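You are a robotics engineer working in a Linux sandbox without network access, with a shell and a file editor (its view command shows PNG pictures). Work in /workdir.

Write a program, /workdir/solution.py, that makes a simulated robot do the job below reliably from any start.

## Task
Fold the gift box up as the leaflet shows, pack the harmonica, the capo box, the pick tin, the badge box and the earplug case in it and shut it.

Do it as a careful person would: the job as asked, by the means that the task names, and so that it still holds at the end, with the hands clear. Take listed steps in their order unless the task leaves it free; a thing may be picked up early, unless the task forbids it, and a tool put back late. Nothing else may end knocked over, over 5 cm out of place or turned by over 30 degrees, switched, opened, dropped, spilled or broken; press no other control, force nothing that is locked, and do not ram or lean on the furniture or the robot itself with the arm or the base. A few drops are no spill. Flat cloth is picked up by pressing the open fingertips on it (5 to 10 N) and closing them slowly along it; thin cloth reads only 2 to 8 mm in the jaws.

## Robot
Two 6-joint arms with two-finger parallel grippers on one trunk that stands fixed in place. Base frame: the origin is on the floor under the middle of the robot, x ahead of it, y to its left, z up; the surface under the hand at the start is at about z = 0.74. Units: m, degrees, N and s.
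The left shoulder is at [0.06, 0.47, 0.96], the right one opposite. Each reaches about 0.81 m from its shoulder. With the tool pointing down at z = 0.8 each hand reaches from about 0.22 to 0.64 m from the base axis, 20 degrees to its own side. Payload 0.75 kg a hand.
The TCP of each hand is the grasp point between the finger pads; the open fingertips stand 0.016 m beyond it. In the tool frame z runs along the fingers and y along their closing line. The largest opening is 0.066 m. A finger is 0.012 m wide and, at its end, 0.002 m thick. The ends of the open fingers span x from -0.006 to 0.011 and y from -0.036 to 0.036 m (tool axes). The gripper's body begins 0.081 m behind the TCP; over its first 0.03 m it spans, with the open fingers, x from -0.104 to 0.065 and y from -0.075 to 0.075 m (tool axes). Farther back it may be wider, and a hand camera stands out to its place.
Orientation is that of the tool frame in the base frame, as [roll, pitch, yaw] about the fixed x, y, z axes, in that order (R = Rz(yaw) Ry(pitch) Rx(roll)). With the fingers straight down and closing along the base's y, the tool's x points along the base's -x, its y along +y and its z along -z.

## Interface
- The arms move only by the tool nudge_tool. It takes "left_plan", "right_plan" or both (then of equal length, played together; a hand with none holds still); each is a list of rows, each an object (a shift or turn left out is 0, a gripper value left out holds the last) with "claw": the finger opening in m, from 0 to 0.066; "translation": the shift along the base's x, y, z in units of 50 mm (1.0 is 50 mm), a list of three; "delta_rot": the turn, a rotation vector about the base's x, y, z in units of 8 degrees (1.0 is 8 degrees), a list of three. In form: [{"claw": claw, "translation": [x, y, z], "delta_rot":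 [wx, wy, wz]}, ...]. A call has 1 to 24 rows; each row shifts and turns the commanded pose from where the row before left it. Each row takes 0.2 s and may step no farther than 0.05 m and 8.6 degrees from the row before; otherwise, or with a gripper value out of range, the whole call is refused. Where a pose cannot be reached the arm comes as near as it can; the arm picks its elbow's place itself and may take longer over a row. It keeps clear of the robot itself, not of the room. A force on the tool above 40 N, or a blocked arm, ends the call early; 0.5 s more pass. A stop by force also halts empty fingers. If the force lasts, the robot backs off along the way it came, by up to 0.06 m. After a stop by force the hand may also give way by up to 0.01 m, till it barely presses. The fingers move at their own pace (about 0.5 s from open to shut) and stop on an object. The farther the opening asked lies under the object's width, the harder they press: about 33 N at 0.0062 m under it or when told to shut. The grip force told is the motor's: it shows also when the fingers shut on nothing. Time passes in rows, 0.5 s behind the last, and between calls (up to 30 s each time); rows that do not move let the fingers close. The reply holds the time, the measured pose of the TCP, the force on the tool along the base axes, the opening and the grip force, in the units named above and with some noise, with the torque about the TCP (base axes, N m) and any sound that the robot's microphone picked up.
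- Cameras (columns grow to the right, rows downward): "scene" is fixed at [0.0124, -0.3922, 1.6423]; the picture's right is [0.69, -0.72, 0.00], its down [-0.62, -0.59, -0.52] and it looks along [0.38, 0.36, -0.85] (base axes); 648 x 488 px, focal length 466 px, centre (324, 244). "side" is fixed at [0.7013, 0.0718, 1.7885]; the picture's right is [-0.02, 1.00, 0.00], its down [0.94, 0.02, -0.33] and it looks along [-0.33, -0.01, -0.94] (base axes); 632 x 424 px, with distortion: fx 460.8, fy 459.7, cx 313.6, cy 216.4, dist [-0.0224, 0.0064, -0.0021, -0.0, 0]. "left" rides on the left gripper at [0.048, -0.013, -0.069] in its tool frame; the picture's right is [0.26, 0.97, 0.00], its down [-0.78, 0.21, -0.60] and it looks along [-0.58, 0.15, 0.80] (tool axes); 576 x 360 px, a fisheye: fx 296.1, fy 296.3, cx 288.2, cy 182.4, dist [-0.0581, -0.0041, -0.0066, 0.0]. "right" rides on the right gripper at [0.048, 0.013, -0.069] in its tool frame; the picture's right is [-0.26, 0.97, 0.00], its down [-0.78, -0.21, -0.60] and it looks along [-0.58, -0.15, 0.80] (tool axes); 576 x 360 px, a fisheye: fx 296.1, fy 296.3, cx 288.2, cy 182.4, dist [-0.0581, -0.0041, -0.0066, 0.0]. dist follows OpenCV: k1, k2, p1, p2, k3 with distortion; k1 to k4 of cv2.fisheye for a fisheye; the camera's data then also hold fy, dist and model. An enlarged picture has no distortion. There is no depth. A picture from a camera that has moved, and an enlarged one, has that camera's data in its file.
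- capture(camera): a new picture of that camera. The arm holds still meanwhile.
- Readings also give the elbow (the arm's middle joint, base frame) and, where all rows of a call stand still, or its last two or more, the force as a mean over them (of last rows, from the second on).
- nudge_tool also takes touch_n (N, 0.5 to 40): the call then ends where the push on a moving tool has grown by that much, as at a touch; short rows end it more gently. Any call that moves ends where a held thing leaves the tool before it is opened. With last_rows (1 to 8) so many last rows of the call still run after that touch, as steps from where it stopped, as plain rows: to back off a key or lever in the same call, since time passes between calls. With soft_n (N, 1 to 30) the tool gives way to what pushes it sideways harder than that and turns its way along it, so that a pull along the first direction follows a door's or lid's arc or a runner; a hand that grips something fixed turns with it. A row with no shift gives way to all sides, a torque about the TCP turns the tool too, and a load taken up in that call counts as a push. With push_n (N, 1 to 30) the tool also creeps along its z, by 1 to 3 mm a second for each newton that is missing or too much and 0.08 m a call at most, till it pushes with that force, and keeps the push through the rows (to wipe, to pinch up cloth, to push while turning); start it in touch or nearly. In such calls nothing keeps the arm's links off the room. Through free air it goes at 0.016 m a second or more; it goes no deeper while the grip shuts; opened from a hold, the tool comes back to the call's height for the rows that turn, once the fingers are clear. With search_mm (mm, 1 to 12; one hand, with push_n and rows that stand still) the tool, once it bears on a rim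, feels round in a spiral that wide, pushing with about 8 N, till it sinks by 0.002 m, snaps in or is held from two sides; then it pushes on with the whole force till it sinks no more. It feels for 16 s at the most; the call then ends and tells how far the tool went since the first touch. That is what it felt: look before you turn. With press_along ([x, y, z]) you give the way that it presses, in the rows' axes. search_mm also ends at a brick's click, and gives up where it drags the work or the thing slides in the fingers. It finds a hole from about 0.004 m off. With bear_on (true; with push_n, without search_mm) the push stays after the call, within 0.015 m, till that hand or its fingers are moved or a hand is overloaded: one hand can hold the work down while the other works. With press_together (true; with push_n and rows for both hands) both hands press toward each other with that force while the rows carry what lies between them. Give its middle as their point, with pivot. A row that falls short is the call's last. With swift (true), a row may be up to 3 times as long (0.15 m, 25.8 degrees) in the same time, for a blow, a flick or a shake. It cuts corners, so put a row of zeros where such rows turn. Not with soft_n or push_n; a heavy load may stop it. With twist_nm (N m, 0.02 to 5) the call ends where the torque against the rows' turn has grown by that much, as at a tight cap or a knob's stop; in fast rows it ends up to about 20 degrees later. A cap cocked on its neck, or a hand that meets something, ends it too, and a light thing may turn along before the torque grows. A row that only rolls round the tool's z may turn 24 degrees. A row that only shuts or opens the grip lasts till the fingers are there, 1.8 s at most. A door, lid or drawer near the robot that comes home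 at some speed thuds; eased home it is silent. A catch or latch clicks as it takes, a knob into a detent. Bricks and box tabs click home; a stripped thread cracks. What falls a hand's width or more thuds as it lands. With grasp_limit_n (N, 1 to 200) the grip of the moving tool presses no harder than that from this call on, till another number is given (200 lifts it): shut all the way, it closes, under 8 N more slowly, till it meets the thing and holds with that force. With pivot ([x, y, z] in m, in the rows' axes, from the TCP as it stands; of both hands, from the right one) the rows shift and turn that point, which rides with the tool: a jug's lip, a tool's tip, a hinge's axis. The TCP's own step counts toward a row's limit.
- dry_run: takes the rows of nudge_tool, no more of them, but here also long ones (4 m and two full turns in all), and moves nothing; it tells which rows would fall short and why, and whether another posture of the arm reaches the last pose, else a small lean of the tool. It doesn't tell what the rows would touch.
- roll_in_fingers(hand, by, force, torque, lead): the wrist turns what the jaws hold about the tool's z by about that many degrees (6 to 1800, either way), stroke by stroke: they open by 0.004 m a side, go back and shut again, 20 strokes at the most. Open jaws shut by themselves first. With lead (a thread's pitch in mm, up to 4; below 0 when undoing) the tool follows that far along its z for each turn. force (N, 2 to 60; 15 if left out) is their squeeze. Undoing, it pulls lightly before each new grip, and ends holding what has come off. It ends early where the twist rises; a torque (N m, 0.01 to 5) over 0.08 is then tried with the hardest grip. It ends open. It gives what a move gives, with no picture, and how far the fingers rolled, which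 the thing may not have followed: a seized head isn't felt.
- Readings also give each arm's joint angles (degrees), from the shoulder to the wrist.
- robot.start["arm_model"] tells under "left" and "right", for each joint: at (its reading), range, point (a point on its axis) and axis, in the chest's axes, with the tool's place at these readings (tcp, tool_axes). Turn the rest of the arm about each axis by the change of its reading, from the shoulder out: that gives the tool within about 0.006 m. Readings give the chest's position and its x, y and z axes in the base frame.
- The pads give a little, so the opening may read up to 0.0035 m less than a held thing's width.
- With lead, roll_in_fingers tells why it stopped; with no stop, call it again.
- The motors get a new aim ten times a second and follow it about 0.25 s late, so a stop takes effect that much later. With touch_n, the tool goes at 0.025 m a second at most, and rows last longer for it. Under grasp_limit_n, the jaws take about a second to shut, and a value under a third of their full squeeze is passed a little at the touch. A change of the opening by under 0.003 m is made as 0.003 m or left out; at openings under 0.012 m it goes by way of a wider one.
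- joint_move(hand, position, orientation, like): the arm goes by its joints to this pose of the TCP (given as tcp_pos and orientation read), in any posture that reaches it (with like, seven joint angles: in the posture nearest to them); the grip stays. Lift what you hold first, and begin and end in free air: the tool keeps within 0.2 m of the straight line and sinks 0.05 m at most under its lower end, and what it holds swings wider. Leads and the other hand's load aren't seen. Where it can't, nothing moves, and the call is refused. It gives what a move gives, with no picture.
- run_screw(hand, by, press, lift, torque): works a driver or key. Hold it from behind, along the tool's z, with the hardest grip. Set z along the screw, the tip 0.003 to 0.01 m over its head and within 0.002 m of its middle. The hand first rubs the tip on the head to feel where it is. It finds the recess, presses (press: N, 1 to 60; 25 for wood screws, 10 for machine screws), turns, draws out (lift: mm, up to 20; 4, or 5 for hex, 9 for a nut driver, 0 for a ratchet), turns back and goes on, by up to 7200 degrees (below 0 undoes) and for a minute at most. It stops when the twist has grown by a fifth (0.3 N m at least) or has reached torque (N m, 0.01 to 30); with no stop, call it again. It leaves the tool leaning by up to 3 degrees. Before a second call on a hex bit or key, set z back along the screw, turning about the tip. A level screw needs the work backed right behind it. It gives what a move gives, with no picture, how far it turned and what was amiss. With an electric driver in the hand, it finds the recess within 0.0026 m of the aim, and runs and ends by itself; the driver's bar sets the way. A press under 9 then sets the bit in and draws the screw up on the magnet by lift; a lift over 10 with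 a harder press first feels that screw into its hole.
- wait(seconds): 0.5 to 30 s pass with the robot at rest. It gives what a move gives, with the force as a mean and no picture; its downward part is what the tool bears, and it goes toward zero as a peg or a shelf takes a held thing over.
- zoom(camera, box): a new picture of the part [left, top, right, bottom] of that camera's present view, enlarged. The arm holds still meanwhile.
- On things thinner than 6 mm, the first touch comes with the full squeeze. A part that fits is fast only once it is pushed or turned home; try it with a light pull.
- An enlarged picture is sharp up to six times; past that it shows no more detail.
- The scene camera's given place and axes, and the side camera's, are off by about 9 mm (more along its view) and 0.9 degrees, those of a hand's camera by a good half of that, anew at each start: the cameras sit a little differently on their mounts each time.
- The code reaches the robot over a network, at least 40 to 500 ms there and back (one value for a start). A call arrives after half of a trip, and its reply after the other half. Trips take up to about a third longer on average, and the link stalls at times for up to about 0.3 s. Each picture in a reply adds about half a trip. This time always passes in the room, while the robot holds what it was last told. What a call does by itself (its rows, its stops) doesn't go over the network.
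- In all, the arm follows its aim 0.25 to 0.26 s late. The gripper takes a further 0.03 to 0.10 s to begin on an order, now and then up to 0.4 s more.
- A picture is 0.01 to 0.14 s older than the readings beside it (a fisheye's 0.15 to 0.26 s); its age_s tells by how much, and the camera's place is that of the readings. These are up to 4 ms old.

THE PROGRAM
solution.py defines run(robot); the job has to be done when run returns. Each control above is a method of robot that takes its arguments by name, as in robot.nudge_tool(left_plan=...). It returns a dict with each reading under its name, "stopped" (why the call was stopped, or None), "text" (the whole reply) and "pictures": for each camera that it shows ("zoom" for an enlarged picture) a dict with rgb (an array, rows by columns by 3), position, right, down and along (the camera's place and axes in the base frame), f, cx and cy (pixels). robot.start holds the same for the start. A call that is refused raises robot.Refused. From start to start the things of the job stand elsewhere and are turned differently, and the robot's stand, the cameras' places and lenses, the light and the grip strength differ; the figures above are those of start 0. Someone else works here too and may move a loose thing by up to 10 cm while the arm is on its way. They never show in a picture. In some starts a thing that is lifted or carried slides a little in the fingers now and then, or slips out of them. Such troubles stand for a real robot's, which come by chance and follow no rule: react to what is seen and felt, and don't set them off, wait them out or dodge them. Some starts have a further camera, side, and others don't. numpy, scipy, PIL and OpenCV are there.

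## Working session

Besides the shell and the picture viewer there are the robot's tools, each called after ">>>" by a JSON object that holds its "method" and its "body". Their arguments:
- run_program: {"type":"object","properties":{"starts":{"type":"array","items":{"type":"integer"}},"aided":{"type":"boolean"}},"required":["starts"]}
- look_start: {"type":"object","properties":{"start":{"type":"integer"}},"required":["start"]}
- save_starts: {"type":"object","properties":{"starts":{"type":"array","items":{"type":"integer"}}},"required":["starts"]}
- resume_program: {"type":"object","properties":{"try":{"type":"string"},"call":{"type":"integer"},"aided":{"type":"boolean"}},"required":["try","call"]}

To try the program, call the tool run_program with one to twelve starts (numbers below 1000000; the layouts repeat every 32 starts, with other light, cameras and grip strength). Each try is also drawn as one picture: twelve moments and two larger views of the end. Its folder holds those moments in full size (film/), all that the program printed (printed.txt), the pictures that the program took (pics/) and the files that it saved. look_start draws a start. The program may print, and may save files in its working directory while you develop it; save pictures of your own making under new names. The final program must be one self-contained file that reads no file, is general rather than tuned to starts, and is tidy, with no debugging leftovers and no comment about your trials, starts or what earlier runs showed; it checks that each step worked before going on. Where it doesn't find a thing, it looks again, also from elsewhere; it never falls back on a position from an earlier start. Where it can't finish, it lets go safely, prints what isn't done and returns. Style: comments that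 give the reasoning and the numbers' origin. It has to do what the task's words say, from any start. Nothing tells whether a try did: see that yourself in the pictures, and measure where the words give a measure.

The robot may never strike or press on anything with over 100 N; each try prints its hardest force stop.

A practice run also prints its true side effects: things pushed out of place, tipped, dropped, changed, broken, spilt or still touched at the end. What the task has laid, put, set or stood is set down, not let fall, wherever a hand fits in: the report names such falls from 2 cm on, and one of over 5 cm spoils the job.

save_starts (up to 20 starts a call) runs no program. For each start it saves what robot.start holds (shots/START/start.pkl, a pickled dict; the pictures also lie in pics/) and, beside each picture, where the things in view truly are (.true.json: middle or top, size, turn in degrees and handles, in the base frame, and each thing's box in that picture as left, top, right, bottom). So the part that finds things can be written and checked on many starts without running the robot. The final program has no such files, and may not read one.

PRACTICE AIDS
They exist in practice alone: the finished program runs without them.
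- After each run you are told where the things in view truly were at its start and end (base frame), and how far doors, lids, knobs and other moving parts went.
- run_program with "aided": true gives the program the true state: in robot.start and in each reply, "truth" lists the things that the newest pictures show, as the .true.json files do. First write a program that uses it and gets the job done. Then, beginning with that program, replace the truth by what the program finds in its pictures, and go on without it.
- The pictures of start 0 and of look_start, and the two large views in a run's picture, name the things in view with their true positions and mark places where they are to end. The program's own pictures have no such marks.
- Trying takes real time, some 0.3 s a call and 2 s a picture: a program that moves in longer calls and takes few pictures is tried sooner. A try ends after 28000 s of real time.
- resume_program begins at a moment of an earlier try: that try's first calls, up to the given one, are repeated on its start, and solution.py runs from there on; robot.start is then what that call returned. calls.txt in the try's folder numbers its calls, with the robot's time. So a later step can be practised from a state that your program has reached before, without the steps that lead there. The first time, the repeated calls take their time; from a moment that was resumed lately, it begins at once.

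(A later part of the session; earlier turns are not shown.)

```bash
cd /workdir && cat src/e_bench.py
```

```text
# ---------------------------------------------------------------------------------------------- working on the box

DOWN, AWAY, TO_LID, TO_FRONT = (0, 0, -1), (1, 0, 0), (0, 1, 0), (0, -1, 0)


class Bench(Rig):
    """What all the steps share: where the box is, moves in its axes, looking at it, holding it and sliding it."""

    def __init__(self, robot):
        super().__init__(robot)
        self.box = self.front = self.rear = None  # the hands on the side of the front wall and of the lid
        self.wood = np.zeros(CELLS.shape[:2])  # votes for bare table, less those for anything else but card or fingers

    def note_table(self, picture):
        colour = picture.colour
        self.wood += from_above(picture, np.where(colour['wood'], 2, (colour['card'] | colour['dark']) - 1))

    def other(self, arm):
        return self.rear if arm is self.front else self.front

    def vector(self, v):
        return self.box.T[:3, :3] @ np.asarray(v, float)

    def point(self, place):
        return apply(self.box.T, np.asarray(place) / 1e3)

    def local(self, point):
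        return apply(inverse(self.box.T), point) * 1e3

    def tips(self, place, along, top, finger=None, gap=0):
        """The tool's pose with the tips at a place on the box, the fingers along a direction and the tool's -x (which
        its camera looks toward) near `top`. With `finger`, it is the finger on that side that is at the place."""
        z, x = unit(self.vector(along)), -self.vector(top)
        x = unit(x - z * (x @ z))
        y = np.cross(z, x)
        offset = 0 if finger is None else np.sign(y @ self.vector(finger)) * gap / 2e3
        return pose(self.point(place) - y * offset, np.array([x, y, z]).T)

    def outward(self, arm, place, lean):
        """A direction for the fingers that leans the wrist back toward its shoulder, which spares the arm's reach."""
        c, s = cos_sin(lean)
        return unit((place - self.local(SHOULDER[arm.hand])) * [1, 1, 0]) * s - UP * c

    def lifted(self, poses, height=0.0):
        """The poses raised to this height at least, and so that the open gripper is 25 mm over the card around it."""
        relief, hand = self.box.relief(), gripper(OPEN)
        lifts = [max((relief[cells(points)] + 0.025 - points[:, 2]).max(), TABLE + height - T[2, 3], 0)
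                 for T in poses for points in [apply(T, hand)]]
        return [pose(UP * max(lifts[max(i - 1, 0):i + 2])) @ T for i, T in enumerate(poses)]

    def route(self, arm, goal, height=0.06):
        """A joint path up, across and down to the goal. It goes down at half speed, since a stop comes 0.25 s late."""
        poses = self.lifted([arm.at(q) for q in (arm.aim, *arm.swing(goal, 0.035))], height)
        rows = int(apart(poses[-1], goal)[0] / 0.02) + 1
        return arm.line(poses + [blend(poses[-1], goal, (i + 1) / rows) for i in range(rows)], step=0.04, angle=10)

    def go(self, arm, goal, claw=None, height=0.06):
        if claw is not None and abs(arm.gap - claw) > 2:
            self.claw(arm, claw)
        self.move(arm, self.route(arm, goal, height), free=True)

    def parked(self, arm):
        side = SIDE[arm.hand]
        return pose([0.27, 0.40 * side, 0.98], pointing(-18 * side, 0))

    def at_work(self, *arms):
        return [arm for arm in arms if apart(arm.goal(), self.parked(arm))[0] > 0.012]

    def park(self, *arms):
        if paths := {arm: self.route(arm, self.parked(arm), 0.12) for arm in self.at_work(*arms)}:
            self.play(paths, free=True)

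    def rise(self, arm, by=0.03):
        """Stops pressing and goes straight up."""
        self.line(arm, pose(UP * by) @ arm.goal(), step=0.01, force=np.zeros(3))

    def back_off(self, arm):
        """Frees a hand wherever it is: it eases its push, lets go and draws back along its fingers, then up. Its
        command may be unknown, and is taken anew from where each of these moves ends."""
        def draw_back(by):
            arm.sure = False
            self.line(arm, arm.goal() @ pose(-UP * by), step=0.01, free=True)

        for action in (lambda: self.push(arm, 0, 2), lambda: arm.gap > 1.2 and self.claw(arm, arm.gap + 22),
                       lambda: draw_back(0.02), lambda: draw_back(0.025), lambda: self.rise(arm, 0.04)):
            try:
                action()
            except Trouble:
                continue

    def attempt(self, what, arm, action, done, tries=3):
        """Repeats the action till the check passes."""
        for _ in range(tries):
            try:
                action()
            except Trouble as trouble:
                print(f'{what}: {trouble}')
                self.back_off(arm)
            if done():
                return
            print(f'{what}: not done yet')
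        raise Trouble(f'could not {what}')

    def locate(self, arm, *names, picture=None):
        """Corrects the box's pose and the named creases from where the hand is; tells whether the picture fitted."""
        box, share = fit_box(self.box, picture or self.view(arm), names, arm.now()[:3, 3])
        if share > 0.6:
            self.box = box
        return share > 0.6

    def look(self, arm, y, *names, top=None):
        """Looks at the box from over its middle line, and from higher up and aside if that picture does not fit."""
        top, back = top or (TO_LID if arm is self.front else TO_FRONT), -1 if arm is self.front else 1
        for place in np.array([(0, y, 130), (-50, y + 40 * back, 190), (20, y + 70 * back, 220)]):
            leans = (self.tips(place, self.outward(arm, place, lean), top) for lean in range(0, 41, 5))
            self.go(arm, next((T for T in leans if arm.stretch(T) < EASY_STRETCH - 0.02), self.parked(arm)), OPEN)
            if self.locate(arm, *names):
                return
        raise Trouble('lost sight of the box')

    def hold(self, arm, place, along, newtons):
        """Presses the box on the table with the shut fingertips."""
        if arm.force.any():
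            self.rise(arm, 0.02)
        self.go(arm, self.tips(place + UP * 12, along, AWAY), claw=0)
        self.line(arm, self.tips(place + UP * 2, along, AWAY), step=0.005)
        arm.contact = np.zeros(3)
        self.push(arm, newtons)

    def slide(self, target, arm):
        """Brings the box to a pose, and then leaves it to one arm. Both hands press on it, since their fingertips grip
        the card better than the table does. The farther apart they stand, the better they turn it, so each takes the
        outermost panel that still lies flat."""
        def drag():
            start, held, angle = self.box.T, {}, self.box.angle
            for hand, y in ((self.rear, 295 if angle['flap'] < 8 else 225),
                            (self.front, -165 if angle['inner'] < 8 else -100 if angle['front'] < 8 else -5)):
                aside = np.clip((0.4 - self.point((0, y, 0))[0]) * 1e3, -40, 40)  # keeps the gripper off the platform
                spot = np.array([aside * (abs(y) > 150), y, 0])
                for lean in range(0, 41, 4):
                    along = self.outward(hand, spot, lean)
                    held[hand] = inverse(start) @ self.tips(spot + UP * 2, along, AWAY)
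                    if max(hand.stretch(T @ held[hand]) for T in (start, target)) < EASY_STRETCH - 0.012:
                        break
                self.hold(hand, spot, along, 6)
            # The table's friction, about 0.7 of the push, would bend the arms back by a centimetre.
            ways = {hand: ((target - start) @ T)[:3, 3] for hand, T in held.items()}
            pulls = {hand: 4.5 * way / max(np.linalg.norm(way), 0.012) - 6 * UP for hand, way in ways.items()}
            shares = np.linspace(0, 1, 4 + int(max(map(np.linalg.norm, ways.values())) / 0.008))[1:]
            self.play({hand: [hand.aim] * 2 for hand in held}, force=pulls)
            self.play({hand: hand.line([blend(start, target, share) @ T for share in shares], 1, 90)
                       for hand, T in held.items()})
            self.play({hand: [hand.aim] * 2 for hand in held}, force=dict.fromkeys(held, -5 * UP))
            self.box.T = target

        def there():
            distance, angle = apart(self.box.T, target)
            return distance < 0.011 and angle < 3.5

        def seen_there():
            for hand in self.arms.values():
                self.rise(hand, 0.02)
            self.park(self.other(arm))
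            self.look(arm, -130 if arm is self.front else 180)
            return there()

        if not there():
            self.attempt('slide the box', arm, drag, seen_there, tries=6)

    # ---- finding the blank and calibrating on it

    def find_box(self):
        """Finds the flat blank; a true match scores over 0.55."""
        cameras = list(self.robot.start['pictures'])
        pictures = [Picture(self.robot.start['pictures'][name]) for name in cameras]
        for arm in (None, *self.arms.values()):
            if arm:
                self.park(*self.arms.values())
                self.move(arm, arm.swing(pose([0.3, 0.12 * SIDE[arm.hand], 1.03], pointing(0, 0))), free=True)
                self.wait(0.5)
                pictures = [self.capture(name) for name in cameras]
            self.box, quality = find_blank(pictures)
            if quality > 0.5:
                hands = [self.arms['right'], self.arms['left']]
                self.front, self.rear = hands if self.box.T[1, 1] > 0 else hands[::-1]
                return
        raise Trouble('the flat box is not to be seen')

    def calibrate_arms(self):
        """The readings are out by millimetres and degrees, more than the folds allow. Each hand photographs the blank
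        from poses that vary all its joints; its own fingers in those pictures tell where their tips are."""
        reference, shots, views, from_tips = Box(self.box.T), [], [], {}
        told = {hand: arm.camera for hand, arm in self.arms.items()}
        middle = self.point((0, 65, 0))
        self.park(*self.arms.values())
        for hand, arm in self.arms.items():
            side, pictures, count = SIDE[hand], [], len(shots)
            # from the blank's middle: x, y toward the arm, height; lean, sideways lean, spin. The last four are spares.
            for dx, dy, z, lean, aside, spin in (
                    (-0.03, 0.22, 0.19, 0, 0, 0), (-0.05, 0.10, 0.12, 10, 0, -70), (0.03, 0.12, 0.08, 15, 0, 80),
                    (-0.02, 0.10, 0.08, 15, 25, 20), (-0.08, 0.04, 0.08, 15, -25, -20), (-0.12, 0.16, 0.06, -8, 0, 10),
                    (0.0, 0.08, 0.12, 25, 0, -120), (-0.06, 0.15, 0.14, 5, 15, -30), (-0.1, 0.1, 0.1, 10, -15, 50),
                    (-0.02, 0.14, 0.16, 10, 0, 110), (-0.08, 0.18, 0.12, 0, 0, 30)):
                if len(pictures) >= 7 and len(shots) - count >= 6:
                    break
                place = np.array([np.clip(middle[0] + dx, 0.27, 0.46), middle[1] + dy * side, TABLE + z])
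                facing = turn(UP * heading(place - SHOULDER[hand])) @ turn([aside * side, 0, 0])
                poses = (pose(place, facing @ pointing(0, lean + more, spin * side)) for more in range(0, 45, 5))
                goal = next((T for T in poses if arm.stretch(T) < 0.58 and arm.joints(T) is not None), None)
                if goal is None:
                    continue
                self.move(arm, arm.swing(goal), free=True)
                pictures.append(self.view(arm))
                views.append((arm, arm.q, pictures[-1]))
                pictures[-1].T = reference.T @ inverse(self.box.T) @ pictures[-1].T
                if shot := camera_from_blank(pictures[-1], reference):
                    shots.append((hand, arm.q, *shot))
                    self.box.T, found = calibrate(shots, reference, told)
                    for other in self.arms.values():
                        other.zero, other.camera = found[other.hand]
            self.park(arm)
            # The fingertips' middle lies 4 mm along the tool's x from the TCP.
            from_tips[hand], share = camera_from_fingers(pictures, arm.gap / 1e3, pose([-0.004, 0, -TIPS]) @ told[hand])
            if len(shots) - count < 4 or share < 0.5:
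                raise Trouble(f'could not calibrate the {hand} arm')
        for hand, arm in self.arms.items():
            arm.tool = arm.camera @ inverse(from_tips[hand])
        for arm, q, picture in views:
            picture.T = forward(arm.hand, q + arm.zero) @ arm.camera
            self.note_table(picture)
```

```bash
cd /workdir && cat src/f_folds.py
```

```text
# ----------------------------------------------------------------------------------------------------------- folding

# The way the front wall rolls over: the angles of its three creases, and how far down the inner wall the finger is.
ROLL = [(50, 8, 55, 28), (64, 12, 61, 29), (74, 15, 66, 31), (80, 20, 72, 33), (83, 26, 82, 34), (84, 33, 93, 36),
        (85, 42, 106, 39), (86, 52, 118, 42), (88, 60, 119, 42)]
YIELDS, KEEPS = 14, 0.66  # a crease that is held bent keeps this share of its bend beyond 14 degrees


class Folder(Bench):
    """The single folds."""

    def on_panel(self, name, flat, angles):
        """Where a point of the flat blank (mm) lies at these crease angles, and the panel's axes there."""
        frame = Box(angle=angles).frames()[name]
        return apply(frame, np.divide(flat, 1e3)) * 1e3, frame[:3, :3]

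    def bent(self, arm, y, name, least, also=()):
        self.look(arm, y, name, *also)
        return self.box.angle[name] >= least

    def crease(self, arm, name, pin, out, width, top, tilt=0, slightly=False):
        """Raises a panel that lies flat, `out` from the pin. One fingertip pins the card just inside the crease. The
        other slides in over the table to the panel's edge and lifts it as the hand leans. After each stroke the panel
        stays higher (about 11, 28 and 58 degrees), till the finger gets under it and the jaws nearly close on it."""
        pin, out = pin + UP * 2.5, np.array(out)
        spread, stance, least = min(width + 13, OPEN), np.zeros(2), 32 if slightly else 45
        # How high the outer tip is set over the table (mm): it has to catch the 3 mm edge, but if it bears on the table
        # the pin slips. The joints' play decides between the two, so the tries vary it.
        hovers = cycle((0.2, -0.1, 0.6, -0.4, 1))

        def at(lean, gap, height=0):
            (c, s), (upright, aside) = cos_sin(lean), cos_sin(tilt)
            along = (out * s - UP * c) * upright + (0, aside, 0)
            x = np.cross(out * c + UP * s, along)
            return self.tips(pin + UP * (height + 5 * abs(aside)), along, x * np.sign(x @ top), -out, gap)

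        def lean_to(gap, *leans, **more):
            """Turns about the pinning fingertip; each lean comes with its degrees a row. The jaws follow if they open."""
            stages = [stance.copy()]
            for lean, step in leans:
                count = int(max(abs(stages[-1] - (lean, gap)) / (step, 10))) + 1
                stages += list(np.linspace(stages[-1], (lean, gap), count + 1)[1:])
            claw = [opening for _, opening in stages[:-2]] + [gap] if gap == spread > stance[1] else None
            stance[:] = lean, gap
            arm.contact = apply(inverse(at(*stance)), self.point(pin))
            self.line(arm, *(at(*stage) for stage in stages[1:]), step=1, angle=90, claw=claw, **more)

        def heights():
            """Of the pin and of the outer tip as read, in mm."""
            T = arm.now()
            return T[2, 3] * 1e3 + np.array([-1, 1]) * T[2, 1] * np.sign(T[:3, 1] @ self.vector(out)) * spread / 2

        def land():
            self.go(arm, at(1, spread, 28), spread)
            self.locate(arm)
            self.line(arm, at(1, spread, 7), step=0.006, free=True)
            arm.contact = apply(inverse(arm.goal()), self.point(pin))
            self.line(arm, at(1, spread), step=0.004)
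            self.push(arm, 15)
            stance[:] = 1, spread
            if self.box.angle[name] < 8:
                # The hand's lean is known only to a degree, so each tip feels for its own level.
                card = heights()[0]
                lean_to(spread, (-6.5, 2), force=-8 * UP)  # the lean itself adds the other 7 N
                drop = card - heights()[1] - next(hovers)
                for _ in range(3):
                    wrong = np.degrees((drop + np.diff(heights())[0]) / spread)
                    if abs(wrong) > 0.2:
                        lean_to(spread, (stance[0] - wrong, 1), force=-15 * UP)
                print(name, f'{drop:.1f} {-np.diff(heights())[0]:.1f}', end='; ')  # DEV

        def strokes():
            for _ in range(5):
                flat = self.box.angle[name] < 8
                self.claw(arm, width - 13 if flat or slightly else 0, limit=8)  # more than 8 N would buckle the panel
                lean_to(arm.gap, (stance[0], 1))
                if arm.gap > 6:
                    lean_to(arm.gap, *([(18, 1.5), (29, 2)] if flat else [(18, 3), (42 if slightly else 45, 3)]))
                if arm.gap < (width - 10 if flat else 1.2):
                    return  # the finger has slipped over the edge
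                self.box.angle[name] = 11 if flat else 58 if arm.gap < 25 else self.box.angle[name] + 7
                if arm.gap < 30:
                    lean_to(arm.gap, (10, 5), force=-3 * UP)
                else:  # jaws that went on closing would draw the eased pin into the crease
                    self.move(arm, [arm.aim] * 2, claw=arm.gap + 3, force=-3 * UP)
                lean_to(spread, (1, 5))
                if self.box.angle[name] >= least:
                    return
                self.push(arm, 15, rows=2)

        def action():
            land()
            strokes()
            self.line(arm, pose(UP * 0.008) @ arm.goal(), step=0.003, force=np.zeros(3))
            self.rise(arm, 0.07)

        def raised():  # seen from aside, a flat panel and a steep one look much alike, so what was felt has a say
            felt = self.box.angle[name]
            self.look(arm, np.clip(pin[1] - 70 if arm is self.front else pin[1] + 20, -150, 240), name)
            if abs(self.box.angle[name] - felt) > 28:
                self.box.angle[name] = felt
            return self.box.angle[name] >= least

        self.attempt(f'raise the {name}', arm, action, raised, tries=9)

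    def overbend(self, arm, name, hinge, out, width, along, top, rest, lead=22, also=()):
        """Lays a raised panel over inward with one open fingertip and keeps it there, so that it springs back to the
        angle `rest`. Card gives way slowly, so the hand runs ahead of it by `lead` degrees at most, some 12 N."""
        out, radius, most = np.array(out), width - 8, YIELDS + rest / KEEPS

        def at(angle, off=0):
            c, s = cos_sin(angle)
            place = hinge + out * (radius * c + 1.5 * s + off) + UP * (1.5 + radius * s - 1.5 * c)
            return self.tips(place, along, top, out, OPEN)

        def reached():
            tip = self.local(arm.now()[:3, 3]) + out * OPEN / 2 - hinge
            return heading((tip @ out, tip[2] - 1.5)) + np.degrees(1.5 / radius)

        def action():
            nonlocal most
            aim = min(most - 8, 140)  # beyond 140 degrees a side's ears rub on the card
            self.go(arm, at(min(self.box.angle[name], 90) - 5, 20), OPEN)
            self.settle(arm)
            self.line(arm, *map(at, np.linspace(90, aim, 6)), step=0.008)
            for _ in range(9):
                if reached() > most - 2:
                    break
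                aim = min(aim + most - reached(), max(aim, reached() + lead), 178)
                self.line(arm, at(aim), step=0.003)
                self.wait(4)
            self.wait(18)
            most = reached()
            self.line(arm, *map(at, np.linspace(aim, rest, 5)[1:]), at(rest, 16), step=0.012)
            self.rise(arm)
            self.box.angle[name] = rest

        def stands():
            nonlocal most, lead
            done = self.bent(arm, -130 if arm is self.front else 240, name, rest - 6, also)
            most, lead = min(most + (rest - self.box.angle[name]) / KEEPS, 168), lead + 2
            return done

        self.attempt(f'stand the {name} up', arm, action, stands)

    def front_ear(self, side):
        """Grips an ear low down and swings it round its crease, far enough for it to stay across the front."""
        arm, name = self.front, WHICH[side] + 'front ear'

        def at(angle):
            place, axes = self.on_panel(name, (117 * side, -121, 1.5), {WHICH[side] + 'side': 88, name: angle})
            along = self.outward(arm, place, 12)
            return self.tips(place, along - axes[:, 2] * (along @ axes[:, 2]), side * axes[:, 1])

        def action():
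            start = np.clip(self.box.angle[name], -15, 70)
            self.go(arm, at(start), OPEN)
            self.claw(arm, 0)
            if arm.gap < 1:
                raise Trouble('the ear is not between the fingers')
            self.line(arm, *map(at, np.arange(145, start, -7)[::-1]), angle=8)
            self.wait(8)
            self.line(arm, *map(at, np.linspace(145, 105, 4)), step=0.02)
            self.line(arm, *map(at, (95, 85, 78)), step=0.02, claw=12)
            self.claw(arm, 30)
            self.rise(arm, 0.06)
            self.box.angle[name] = 84

        self.attempt(f'fold the {name} in', arm, action, lambda: self.bent(arm, -130, name, 68, also=['inner']))

    def lift_front(self):
        """Bends the front wall up by the inner wall's edge. A crease is stiffest the first time, so a mere push on the
        inner wall would only curl that further."""
        arm, inner = self.front, self.box.angle['inner']

        def at(front, back=0):
            c, s = cos_sin(np.clip(90 - front - inner, 12, 45))
            place = self.on_panel('inner', (0, -175, 1.5), {'front': front, 'inner': inner})[0]
            return self.tips(place + back * np.array([0, -s, c]), (0, s, -c), AWAY)

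        start = self.box.angle['front']
        self.go(arm, at(start, 24), 30)
        self.line(arm, at(start), step=0.008, free=True)
        self.claw(arm, 0, limit=25)
        if arm.gap < 1:
            raise Trouble('the inner wall is not between the fingers')
        self.line(arm, *map(at, np.linspace(start, 62, 20)[1:]))
        self.wait(8)
        self.line(arm, *map(at, np.linspace(62, 32, 6)[1:]))
        self.claw(arm, 30)
        self.line(arm, at(32, 35))
        self.box.angle.update(front=34, inner=inner - 4)

    def roll(self):
        """Rolls the front wall over the ears. One finger curls the inner wall over while the other backs the front
        wall, till the two walls are pinched together."""
        arm = self.front

        def face(front, top, inner, down):
            angles = {'front': front, 'top': top, 'inner': inner}
            if front + top + inner >= 70:
                return self.on_panel('inner', (0, -136.4 - down, 0), angles)[0]
            c, s = cos_sin(70)  # a wall that still lies low rests with its edge on the leaning finger
            return self.on_panel('inner', (0, -188.4, 0), angles)[0] - (52 - down) * np.array([0, -c, s])

        def at(place, lean, gap):
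            c, s = cos_sin(lean)
            return self.tips(place, (0, s, -c), AWAY, (0, c, s), gap)

        def follow(stages):
            goals, openings = [], []
            for stage in stages:
                place = face(*stage)
                lean = np.clip(heading((place[1] + 81, place[2] - 30)), 0, 45)
                backing = -81 - 2 * max(80 - stage[0], 0) - 3 * (lean > 10) if lean > 0 else -79
                openings.append(min((place[1] - backing) / cos_sin(lean)[0], OPEN))
                goals.append(at(place, lean, openings[-1]))
            try:
                self.line(arm, *goals, step=1, angle=90, claw=openings[:1] + openings[:-1])  # the fingers lead the arm
            except Trouble as trouble:
                if 'held thing left' not in str(trouble):  # the card only slid along a finger
                    raise

        names = 'front', 'top', 'inner'
        now = (*(self.box.angle[name] for name in names), 28)
        stages = [now] + [stage for stage in ROLL if sum(stage[:3]) > sum(now[:3])]
        c, s = cos_sin(sum(now[:3]))
        self.go(arm, at(face(*now) + 26 * np.array([0, -s, max(-c, 0)]), 45, OPEN), OPEN)
        self.line(arm, at(face(*now) + 5 * np.array([0, -s, max(-c, 0)]), 45, OPEN), step=0.008, free=True)
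        for stage, following in zip(stages, stages[1:]):
            for name, angle in zip(names, following):  # where it springs back to unless the tabs catch
                self.box.angle[name] = max(self.box.angle[name], KEEPS * (angle - YIELDS))
            follow(np.linspace(stage, following, 9 if stage is now else 5)[1:])
        self.line(arm, self.tips((0, -73, 16), DOWN, AWAY), claw=6)
        for _ in range(3):
            if arm.gap < 14:
                break
            # The tabs are caught on the floor. A pinch low down has more leverage, and a slight lift frees them.
            self.claw(arm, arm.gap + 5)
            self.line(arm, self.tips((0, -73, 6), DOWN, AWAY), step=0.004)
            self.claw(arm, 0)
            self.line(arm, self.tips((0, -73, 20), DOWN, AWAY), step=0.003)
        if not 6 < arm.gap < 14:
            raise Trouble('the two walls are not pinched together')

    def press_home(self):
        """The rear hand presses on the roll while the front hand squeezes and eases it, which walks the two tabs down
        into their slots; each clicks. A firmer push then seats the roll, so that the flap will have room behind it."""
        front, rear = self.front, self.rear

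        def at(offset):
            return self.tips(spot + offset, (0.6, -0.42, -1), TO_FRONT)

        clicks = self.clicks
        self.line(front, self.tips((3, -73, 12), (-0.25, 0, -1), AWAY), angle=4)  # makes room for the other gripper
        self.rise(rear, 0.08)
        spot = np.array([-65, self.local(front.now()[:3, 3])[1] + 3, 59])
        self.move(rear, rear.swing(at((-35, 120, 45))), free=True)  # the wrist turns well clear of the other gripper
        try:
            self.line(rear, at((-10, 20, 30)), free=True)
            self.line(rear, at((0, 0, 8)), step=0.01, free=True)
            self.settle(rear)
            self.line(rear, at((0, 0, 0)), step=0.004)
            rear.contact = np.zeros(3)
            self.push(rear, 28, rows=8)
            for squeeze in range(10):
                self.claw(front, 0)
                self.claw(front, 13)
                if self.clicks >= clicks + 2:
                    self.box.angle.update(front=90, top=90, inner=90)
                    break
                if squeeze == 3:
                    self.push(rear, 33)
            for newtons in (31, 34):
                self.push(rear, newtons)
                self.wait(4)
        finally:
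            self.rise(rear, 0.01)
            self.line(rear, at((-30, 60, 60)), at((-35, 120, 60)))

    def back_ear(self, side):
        """Pushes a back ear round with the shut fingertips."""
        arm, name = self.rear, WHICH[side] + 'back ear'
        hinge = np.array([96.5 * side, 73.3, 38])
        along, top = self.outward(arm, hinge, 27 if side == FAR else 15), (-0.3, 1, 0) if side == FAR else TO_FRONT
        axes = self.box.T[:3, :3].T @ self.tips(hinge, along, top)[:3, :3]
        ends = np.array([finger_point(finger, True, back, 0, edge)  # what of the fingers is below the ear's top
                         for finger, back, edge in product((1, -1), (0, 16), (1, -1))]) @ axes.T

        def at(angle, off=0):
            c, s = cos_sin(angle)
            normal = np.array([side * c, s, 0])
            foremost = ends[(ends @ normal).argmin()] * (1, 1, 0)
            return self.tips(hinge + 36 * np.array([-side * s, c, 0]) + normal * (1.5 + off) - foremost, along, top)

        def action():
            start = self.box.angle[name]
            self.go(arm, at(start, 12), 0)
            self.line(arm, *map(at, np.arange(148, start, -12)[::-1]), step=0.012)
            self.wait(20)
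            self.line(arm, *map(at, np.linspace(148, 90, 5)), at(90, 10), step=0.015)
            self.rise(arm, 0.05)
            self.box.angle[name] = 90

        self.attempt(f'fold the {name} in', arm, action, lambda: self.bent(arm, 130, name, 62))

    def lift_lid(self):
        """Bends the back wall up by the near wing, so that a hand can get under the lid."""
        arm = self.rear

        def at(angle, up=0):
            (place, axes), (c, s) = self.on_panel('lid', (-91.8, 192, 24 + up), {'back': angle}), cos_sin(38)
            return self.tips(place, axes @ (0, -s, -c), axes @ TO_FRONT)

        start = self.box.angle['back']
        self.go(arm, at(start), 30)
        self.claw(arm, 0, limit=20)
        if arm.gap < 1:
            raise Trouble('the wing is not between the fingers')
        self.line(arm, *map(at, np.linspace(start, 54, 12)[1:]))
        self.wait(8)
        self.line(arm, *map(at, np.linspace(54, 30, 6)[1:]))
        self.claw(arm, 30)
        self.line(arm, at(30, 45))
        self.box.angle['back'] = 24

    def on_lid(self, back, lid, up, off=0):
        """The shut fingertips on the lid's outer face, `up` mm from its crease."""
        lean = np.interp(back + lid, [25, 55, 90, 180], [50, 62, 62, 38])
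        (c, s), corner = cos_sin(lean), 5 * abs(cos_sin(back + lid + lean - 90)[0])
        place = self.on_panel('lid', (0, 129.6 + up, -corner - off), {'back': back, 'lid': lid})[0]
        return self.tips(place, (0, -s, -c), (0, -c, s))

    def get_behind_lid(self):
        first = self.on_lid(self.box.angle['back'], self.box.angle['lid'], 125, 28)
        self.go(self.rear, pose(self.vector((0, 0.05, 0))) @ first, 0, height=0.2)
        self.line(self.rear, first, step=0.02, free=True)

    def raise_back(self):
        """Stands the back wall up. The fingers slide down the lid meanwhile, so that its own crease stays open."""
        self.get_behind_lid()
        for stage in ((38, 5, 125, 10), (50, 10, 105), (65, 8, 65), (80, 5, 30), (90, 5, 12, -3)):
            if stage[0] > self.box.angle['back']:
                self.line(self.rear, self.on_lid(*stage), step=0.015)
        self.wait(10)
        self.line(self.rear, *(self.on_lid(*stage) for stage in ((80, 5, 30), (65, 5, 55), (50, 5, 80, 5),
                                                                 (45, 5, 80, 25), (45, 5, 125, 40))), step=0.02)
        self.line(self.rear, pose(self.vector((0, 0.05, 0))) @ self.rear.goal())
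        self.box.angle['back'] = 50

    def close_lid(self):
        """The rear hand swings the lid over. The flap would land on the front wall, so the front hand's fingers stand
        there as a shoehorn. From then on the rear hand goes only straight down, since it would drag the light box."""
        front, rear, bias = self.front, self.rear, 0

        def horn(y, z):
            c, s = cos_sin(25)
            return self.tips((0, y - 2, z), (0, s, -c), AWAY)

        def lower(angle):
            nonlocal bias  # the lid's push and the joints' friction keep the hand a few millimetres high
            (c, s), (run, rise) = cos_sin(50), cos_sin(angle)
            goal = self.tips((0, -32, 57.6 + (108.5 * run + 1.5) / rise), (0, -s, -c), (0, -c, s))
            for _ in range(2):
                self.line(rear, pose(UP * bias) @ goal, step=0.006)
                high = rear.now()[2, 3] - goal[2, 3]
                if high < 0.002 or bias - high < -0.015:
                    break
                bias -= high

        self.hold(front, (0, -73, 54), (0, 1, -1), 12)
        self.get_behind_lid()
        back, lid = self.box.angle['back'] - 5, self.box.angle['lid'] + 5
        self.box.angle.update(back=85, lid=55)  # about where the lid comes to rest if it is let go early
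        self.line(rear, *(self.on_lid(angle, lid, 85) for angle in np.r_[back:90:8, 90]))
        self.line(rear, *(self.on_lid(90, angle, 85) for angle in np.r_[min(lid + 5, 50):53:6, 57]))
        self.line(rear, self.on_lid(90, 55, 128), step=0.01)
        lower(58)
        self.rise(front, 0.002)
        self.line(front, self.tips((0, -120, 70), (0, 1, -1), AWAY))
        lower(66)
        self.move(front, front.swing(horn(-115, 82)), free=True)
        for y, z in ((-85, 72), (-70, 63), (-61, 61)):
            self.line(front, horn(y, z), step=0.005)
        for angle, y in ((71, -62), (76, -64), (79, -66)):
            lower(angle)
            self.line(front, horn(y, 61))
        self.line(front, horn(-130, 85), step=0.012)
        lower(85)
        self.wait(10)
        self.box.angle.update(back=87, lid=88, flap=90)
        self.rise(rear, 0.06)
        self.park(rear)

    def press_seam(self, newtons):
        """One fingertip on the lid and one on the front wall press the lid flush and no farther."""
        arm = self.front
        self.go(arm, self.tips((0, -61, 72), DOWN, AWAY), 24)
        self.line(arm, self.tips((0, -61, 56), DOWN, AWAY), step=0.003)
        arm.contact = np.zeros(3)
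        self.push(arm, newtons)
        self.wait(25)
        self.rise(arm)
```

```bash
cd /workdir && cat src/g_carry.py src/h_job.py
```

```text
# -------------------------------------------------------------------------------------------------- moving the things

GRIP_HEIGHT = 0.007  # the fingers touch with their ends, so this holds a thing about at its middle
GRIP = 12  # N: ample for 100 g, and light enough for a carton
PLATFORM = (0.17, 0.835)  # x and z of the upper front edge of the platform that the arms stand on
FOUND = 0.52  # a true match scores over 0.55 and a false one under 0.47


class Carrier(Folder):
    """Finding the things, and carrying them."""

    def __init__(self, robot):
        super().__init__(robot)
        self.things, self.fallen = {}, set()
        self.taken = np.zeros(CELLS.shape[:2], bool)  # where the box and the hands need the table

    def nearest_arm(self, xy):
        return self.arms['left' if xy[1] > 0.02 * self.box.T[1, 1] else 'right']

    def view_of(self, arm, xy, distance):
        """A picture of a spot on the table from this far behind the fingertips."""
        target = np.r_[xy, TABLE + 0.01]
        leans = (pose(target, pointing(heading(target - SHOULDER[arm.hand]), lean)) for lean in range(0, 41, 5))
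        poses = (self.lifted([T @ pose((0.2 * distance + 0.02, 0, -distance))])[0] for T in leans)
        self.park(self.other(arm))
        self.go(arm, next((T for T in poses if arm.stretch(T) < EASY_STRETCH), self.parked(arm)), OPEN)
        picture = self.view(arm)
        self.note_table(picture)
        if abs(self.local(target)).max() < 100:
            self.locate(arm, picture=picture)
        return picture

    def spot(self, picture, name, xy, radius, enough=FOUND):
        """Looks for a thing around a spot and notes where it is."""
        thing, quality = find_thing(picture, name, np.linalg.norm(CELLS - xy, axis=2) < radius,
                                    tumbled=name in self.fallen)
        if quality > enough:
            self.things[name] = thing
        return quality > enough

    def survey(self, *names):
        """Looks over the table, part by part, till all these things are found."""
        missing = set(names)
        for x, y in ((0.45, 0.38), (0.36, 0.42), (0.56, 0.36), (0.48, 0.5), (0.4, 0.1)):
            for side in (-1, 1):
                if missing:
                    xy = np.array([x, y * side])
                    picture = self.view_of(self.nearest_arm(xy), xy, 0.22)
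                    missing -= {name for name in missing if self.spot(picture, name, xy, 0.3)}
        if missing:
            raise Trouble(f'cannot find the {" or the ".join(sorted(missing))}')

    def seek(self, name):
        """Finds a thing from close by. It may have been moved or have slipped, so the search widens."""
        for _ in range(4):
            xy = self.things[name].xy
            arm = self.nearest_arm(xy)
            if self.spot(self.view_of(arm, xy, 0.08), name, xy, 0.09):
                if np.linalg.norm(self.things[name].xy - xy) < 0.03:
                    return
            elif not self.spot(self.view_of(arm, xy, 0.2), name, xy, 0.25):
                self.survey(name)
        raise Trouble(f'cannot make out the {name}')

    def strain(self, arm, T, gap, name):
        """What speaks against a pose of the hand: a long reach, a wrist near its limit, a touch on anything known,
        and its body over what is not bare table, since something tall may stand there."""
        q = arm.joints(T)
        if q is None or arm.stretch(T) > EASY_STRETCH + 0.012:
            return np.inf
        points = apply(T, gripper(gap))
        room = min(self.box.clearance(points), apply(T, BODY)[:, 2].min() - TABLE - 0.03,
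                   (points[:, ::2] - PLATFORM).max(1).min() - 0.015,
                   *(thing.clearance(points) for thing in self.things.values() if thing.name != name))
        return (1e3 * max(arm.stretch(T) - EASY_STRETCH + 0.02, 0) + 5e3 * max(0.003 - room, 0)
                + 0.6 * (self.wood[cells(apply(T, BODY))] < 0).sum()
                + 0.03 * abs(q[5]) + 0.5 * max(abs(q[5]) - 140, 0) + 0.5 * max(20 - abs(q[4]), 0))

    def plan(self, arm, thing, places):
        """The least strained way to grip a thing across its width and set it on one of the places (pose, cost). The
        hand may lean along the thing, the same at both ends, and come a little askew, as the jaws square it up."""
        spins = range(0, 360, 15) if thing.round else (0, 180)
        skews = (0,) if thing.round else (0, -12, 12)
        best = (np.inf, None, None, None)
        for lean in range(-30, 41, 10):
            def hand(T, spin):
                return T @ pose(UP * GRIP_HEIGHT, pointing(spin, lean))

            picks = [(self.strain(arm, T, min(thing.size[1] + 22, OPEN), thing.name) + abs(skew), T)
                     for spin, skew in product(spins, skews) for T in [hand(thing.T, spin + skew)]]
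            puts = [(self.strain(arm, T, thing.size[1] + 8, thing.name) + cost, T, place)
                    for (place, cost), spin in product(places, spins) for T in [hand(place, spin)]]
            if puts:
                pick, put = (min(options, key=lambda option: option[0]) for options in (picks, puts))
                best = min(best, (pick[0] + put[0] + 0.2 * abs(lean), pick[1], *put[1:]), key=lambda option: option[0])
        return best

    def carry(self, arm, thing, pick, put, place, into_box):
        """Picks a thing up, carries it low and sets it down."""
        width = thing.size[1]
        self.park(self.other(arm))
        self.go(arm, pose(UP * 0.025) @ pick, min(width + 22, OPEN), height=0.05)
        self.settle(arm)
        self.line(arm, pick, step=0.008, free=True)
        self.settle(arm)
        self.claw(arm, 0, limit=GRIP)
        if not width - 5 < arm.gap < width + 3:
            raise Trouble(f'the {thing.name} is not between the fingers')
        try:
            self.go(arm, self.lifted([put], 0.045)[0], height=0.045)
            before = self.box.T
            if into_box and self.locate(arm):
                put, place = (self.box.T @ inverse(before) @ T for T in (put, place))
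            self.line(arm, pose(UP * 0.012) @ put, step=0.012, free=True)
            self.settle(arm)
            self.line(arm, put, step=0.004)
            if arm.gap < width - 5:
                raise Trouble(f'the {thing.name} has slipped out')
        except Trouble:
            self.wait(1)
            if arm.gap < width - 5:
                self.fallen.add(thing.name)
                self.things[thing.name] = thing.moved(*arm.now()[:2, 3], thing.yaw)
            else:
                self.go(arm, pick, height=0.045)  # back to where it came from, rather than letting it fall
            raise
        self.claw(arm, width + 8)
        self.things[thing.name] = thing.moved(*place[:2, 3], heading(place[:, 0]))
        self.line(arm, self.lifted([put], 0.05)[0], step=0.012)

    def pull(self, arm, thing):
        """Hooks the shut fingertips behind a thing that is too far to grip, and draws it some 8 cm nearer."""
        azimuth = heading(thing.xy - SHOULDER[arm.hand][:2])
        away = np.r_[cos_sin(azimuth), 0]
        behind = min(thing.size[:2] / 2e3 / (abs(away @ thing.T[:3, :2]) + 1e-6)) + 0.022

        def at(distance):
            poses = [pose(apply(thing.T, UP * 0.009) + away * distance, pointing(azimuth, lean)) for lean in range(0, 46, 3)]
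            return next((T for T in poses if arm.stretch(T) < EASY_STRETCH), poses[-1])

        self.go(arm, pose(UP * 0.025) @ at(behind), 0)
        self.settle(arm)
        self.line(arm, *map(at, behind - np.linspace(0, 0.09, 4)), step=0.008)
        self.rise(arm)
        self.things[thing.name] = thing.moved(*thing.xy - 0.075 * away[:2], thing.yaw)

    def free_spots(self, thing):
        """The nearest spots of bare table where a thing, lying along x, is out of the way and easy to grip."""
        others = painted([other.outline() for other in self.things.values() if other.name != thing.name], 4)
        bare = (cv2.blur(self.wood, (7, 7)) > 0) | painted([thing.outline()], 14)
        fits = np.ones(CELLS.shape[:2], bool)
        for free, room in ((bare, (30, 30)), (~others, (24, 56)), (~self.taken, (12, 12))):
            kernel = np.ones(((thing.size[:2] + room) / GRID / 1e3).astype('i'), np.uint8)
            fits &= cv2.erode(free.astype(np.uint8), kernel) > 0
        spots = CELLS[::10, ::10][fits[::10, ::10]]
        spots = spots[(spots[:, 0] > 0.3) & (np.linalg.norm(abs(spots) - SHOULDER['left'][:2], axis=1) < 0.54)]
        distances = np.linalg.norm(spots - thing.xy, axis=1)
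        return [(pose(UP * 0.001) @ on_table(*spots[i], 0), 100 * distances[i]) for i in distances.argsort()[:6]]

    def bring(self, name, there, places_in_box=None):
        """Moves a thing till it is seen to be there: into the box if one grip serves both ends, else to a free spot."""
        for _ in range(10):
            try:
                self.seek(name)
                thing = self.things[name]
                if there(thing):
                    return
                arm = self.nearest_arm(thing.xy)
                direct = self.plan(arm, thing, places_in_box(thing) if places_in_box else [])
                plan = direct if direct[0] < 90 else self.plan(arm, thing, self.free_spots(thing))
                if plan[0] < 150:
                    self.carry(arm, thing, *plan[1:], into_box=plan is direct)
                else:
                    self.pull(arm, thing)
            except Trouble as trouble:
                print(f'move the {name}: {trouble}')
                for arm in self.at_work(self.front, self.rear):
                    self.back_off(arm)
        raise Trouble(f'could not move the {name}')
# ------------------------------------------------------------------------------------------------------------ the job

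# Where each thing lies in the box, with its length along x (mm), and how far the hand leans toward the lid to keep the
# wedge of its fingers off the nearest wall. This leaves a finger's room between them, and room for wings and flap.
PLACES = {'harmonica': (-29, -42, 15), 'capo box': (-36, 42, -13), 'pick tin': (49, 31, -6),
          'badge box': (-30, -2, 0), 'earplug case': (56, -27, 6)}
# The table that the hands sweep around the box while they fold it (mm).
ELBOW_ROOM = symmetric([(55, -345), (55, -200), (200, -150), (200, 265), (110, 345), (45, 380)])


class Job(Carrier):
    """The steps of the job."""

    def station(self, x=0.395, y=-0.06):
        """The box square to the robot. At the default place both arms reach all that they have to fold."""
        side = np.sign(self.box.T[1, 1])
        return pose(UP * (self.box.T[2, 3] - TABLE)) @ Box.lying(x, y * side, 90 - 90 * side).T

    def find_all(self):
        self.find_box()
        self.calibrate_arms()
        self.survey(*THINGS)
        # To raise a near panel, a finger has to stand on the table 0.156 m this side of the box's middle. The blank
        # may hide the table's edge in places, so the nearer readings count. The platform needs 0.415 m in any case.
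        bare = cv2.blur(self.wood, (5, 15))[:, abs(CELLS[0, :, 1]) < 0.35] > 0.5
        edge = np.percentile(CELLS[bare.argmax(0)[bare.any(0)], 0, 0], 25)
        self.outer = self.station(np.clip(edge + 0.172, 0.415, 0.455))

    def make_room(self):
        sweep = [Box(blend(self.box.T, self.outer, share)) for share in np.linspace(0, 1, 12)]
        self.taken = painted([outline for box in sweep for outline in box.outlines()], 15) | painted(
            [apply(T, np.c_[ELBOW_ROOM, np.zeros(len(ELBOW_ROOM))] / 1e3) for T in (self.outer, self.station(0.36))])

        def clear(thing):
            return not (painted([thing.outline()]) & self.taken).any()

        for name in THINGS:
            if not clear(self.things[name]):
                self.bring(name, clear)
        self.park(self.rear)
        self.look(self.front, -130)

    def raise_sides(self):
        front, rear = self.front, self.rear
        self.slide(self.outer, front)
        self.crease(front, 'near side', (-90, -40, 0), (-1, 0, 0), 53, TO_LID, tilt=8)
        self.slide(self.station(0.34), front)
        self.crease(front, 'far side', (90, -40, 0), AWAY, 53, TO_LID, tilt=8)
        # The inner wall's edge is lifted a little now, while a finger can still pin the card: the roll starts under it.
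        self.crease(front, 'inner', (0, -131.4, 0), TO_FRONT, 52, AWAY, slightly=True)
        self.slide(self.station(), front)
        self.hold(rear, (0, 100, 0), (0, -0.6, -1), 20)
        for side in (NEAR, FAR):
            ears = [WHICH[side] + 'front ear', WHICH[side] + 'back ear']
            self.box.angle.update(dict.fromkeys(ears, -22))  # they meet the card as the side goes over, and bend back
            self.overbend(front, WHICH[side] + 'side', (96.5 * side, -15, 0), (side, 0, 0), 53, (0, 0.15, -1), TO_FRONT,
                          93, lead=16 + 6 * side, also=ears)  # the arm is softer at the far side

    def fold_front_ears(self):
        self.front_ear(NEAR)
        self.front_ear(FAR)

    def roll_front_wall(self):
        def action():
            if self.box.angle['front'] < 18:
                self.hold(self.rear, (5, -40, 0), (0.15, -0.8, -1), 24)
                self.look(self.front, -170, 'inner')
                self.lift_front()
            self.hold(self.rear, (0, 62, 0), (0, -0.6, -1), 20)
            # Seen from behind, the wall stands out against the table.
            self.look(self.front, -110, 'front', 'inner', *(['top'] if self.box.angle['top'] else []), top=TO_FRONT)
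            if self.box.angle['front'] < 18:
                return
            try:
                self.roll()
                self.press_home()
            finally:
                if self.box.angle['front'] < 90:
                    self.claw(self.front, OPEN)  # or the springing wall would cling to the fingers and lift the box
                    self.rise(self.front, 0.08)

        self.attempt('lock the front wall', self.front, action, lambda: self.box.angle['front'] == 90, tries=5)
        for side in (NEAR, FAR):
            self.box.angle.update({WHICH[side] + 'side': 90, WHICH[side] + 'front ear': 90})

    def fold_back_ears(self):
        front = self.front
        self.line(front, self.tips((-5, -71, 12), (0, 0.09, -1), AWAY), angle=4)  # it holds the box by the roll
        self.claw(front, 0)
        front.contact = np.zeros(3)
        self.push(front, 10)
        self.look(self.rear, 130, 'near back ear', 'far back ear')
        self.back_ear(NEAR)
        self.back_ear(FAR)
        self.push(front, 0)
        self.claw(front, 30)
        self.rise(front, 0.07)
        self.park(front)

    def fold_wings_and_flap(self):
        """These need the table under the lid, so they are creased before the back wall goes up."""
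        rear = self.rear
        self.slide(self.outer, rear)
        self.crease(rear, 'near wing', (-85.3, 217, 0), (-1, 0, 0), 45, TO_FRONT)
        self.slide(self.station(), rear)
        self.crease(rear, 'far wing', (85.3, 217, 0), AWAY, 45, TO_FRONT)
        self.crease(rear, 'flap', (0, 266.2, 0), TO_LID, 45, AWAY)
        self.slide(self.station(), rear)
        self.hold(self.front, (0, 33, 0), (0, 0.22, -1), 20)
        for side in (NEAR, FAR):
            self.overbend(rear, WHICH[side] + 'wing', (91.8 * side, 215, 0), (side, 0, 0), 45, (0, -0.1, -1), TO_FRONT, 92)
        # The flap is left short of square: its spring against the front wall is what keeps the lid shut.
        self.overbend(rear, 'flap', (0, 272.7, 0), TO_LID, 45, (0.1, 0, -1), AWAY, 72)

    def raise_back_wall(self):
        def action():
            self.hold(self.front, (25, -15, 0), (0, 0.25, -1), 20)
            if self.box.angle['back'] < 18:
                self.lift_lid()
            self.raise_back()
            self.rise(self.front, 0.07)

        def raised():
            self.park(self.rear)
            return self.bent(self.front, -100, 'back', 35, also=['lid'])

        self.slide(self.station(0.38, 0), self.rear)  # where both hands reach into it
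        self.attempt('raise the back wall', self.rear, action, raised)

    def pack(self, name):
        x, y, lean = PLACES[name]

        def places(thing):
            flat = pose(self.point((x, y, CARD + 1)), turn(UP * heading(self.vector(AWAY))))
            axis = np.cross(UP, self.vector(TO_LID))
            return [(pose(UP * thing.size[1] / 2e3 * abs(cos_sin(angle)[1])) @ about(flat[:3, 3], axis * angle) @ flat,
                     0.3 * abs(angle - lean)) for angle in (lean - 6, lean, lean + 6)]

        def inside(thing):
            corners = self.local(thing.outline())
            return abs(corners[:, 0]).max() < 89 and -61 < corners[:, 1].min() and corners[:, 1].max() < 70

        self.bring(name, inside, places)

    def shut(self):
        forces = iter((12, 20, 26, 26))  # more force pushes a wing past a thing that is in its way

        def opening():  # from the near side, the lid's edges stand out against the table
            self.park(self.rear)
            place = np.array([-130, 5, 140])
            self.go(self.front, self.tips(place, self.outward(self.front, place, 8), AWAY), OPEN)
            if not self.locate(self.front, 'back', 'lid'):
                self.look(self.front, -130, 'back', 'lid')
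            return 180 - self.box.angle['back'] - self.box.angle['lid']

        def action():
            if self.box.angle['back'] + self.box.angle['lid'] < 166:  # the flap is not in yet
                self.close_lid()
                if opening() > 14:
                    return
            self.press_seam(next(forces))

        self.park(self.rear)
        self.look(self.front, -100, 'back', 'lid')
        self.attempt('shut the lid', self.rear, action, lambda: opening() < 3, tries=4)
        self.park(self.front)

    def steps(self):
        return [('find the box and the things', self.find_all), ('make room', self.make_room),
                ('raise the sides', self.raise_sides), ('fold the front ears in', self.fold_front_ears),
                ('roll the front wall over', self.roll_front_wall), ('fold the back ears in', self.fold_back_ears),
                ('fold the wings and the flap', self.fold_wings_and_flap), ('raise the back wall', self.raise_back_wall),
                *((f'pack the {name}', lambda name=name: self.pack(name)) for name in THINGS), ('shut the box', self.shut)]


def run(robot):
    job = Job(robot)
    steps = job.steps()
    for i, (what, step) in enumerate(steps):
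        try:
            step()
        except Trouble as trouble:
            print(f'Stopped: {trouble}. Not done: {"; ".join(what for what, _ in steps[i:])}.')
            for arm in job.arms.values():
                job.back_off(arm)
            return
    print('The box is folded, packed and shut.')
```

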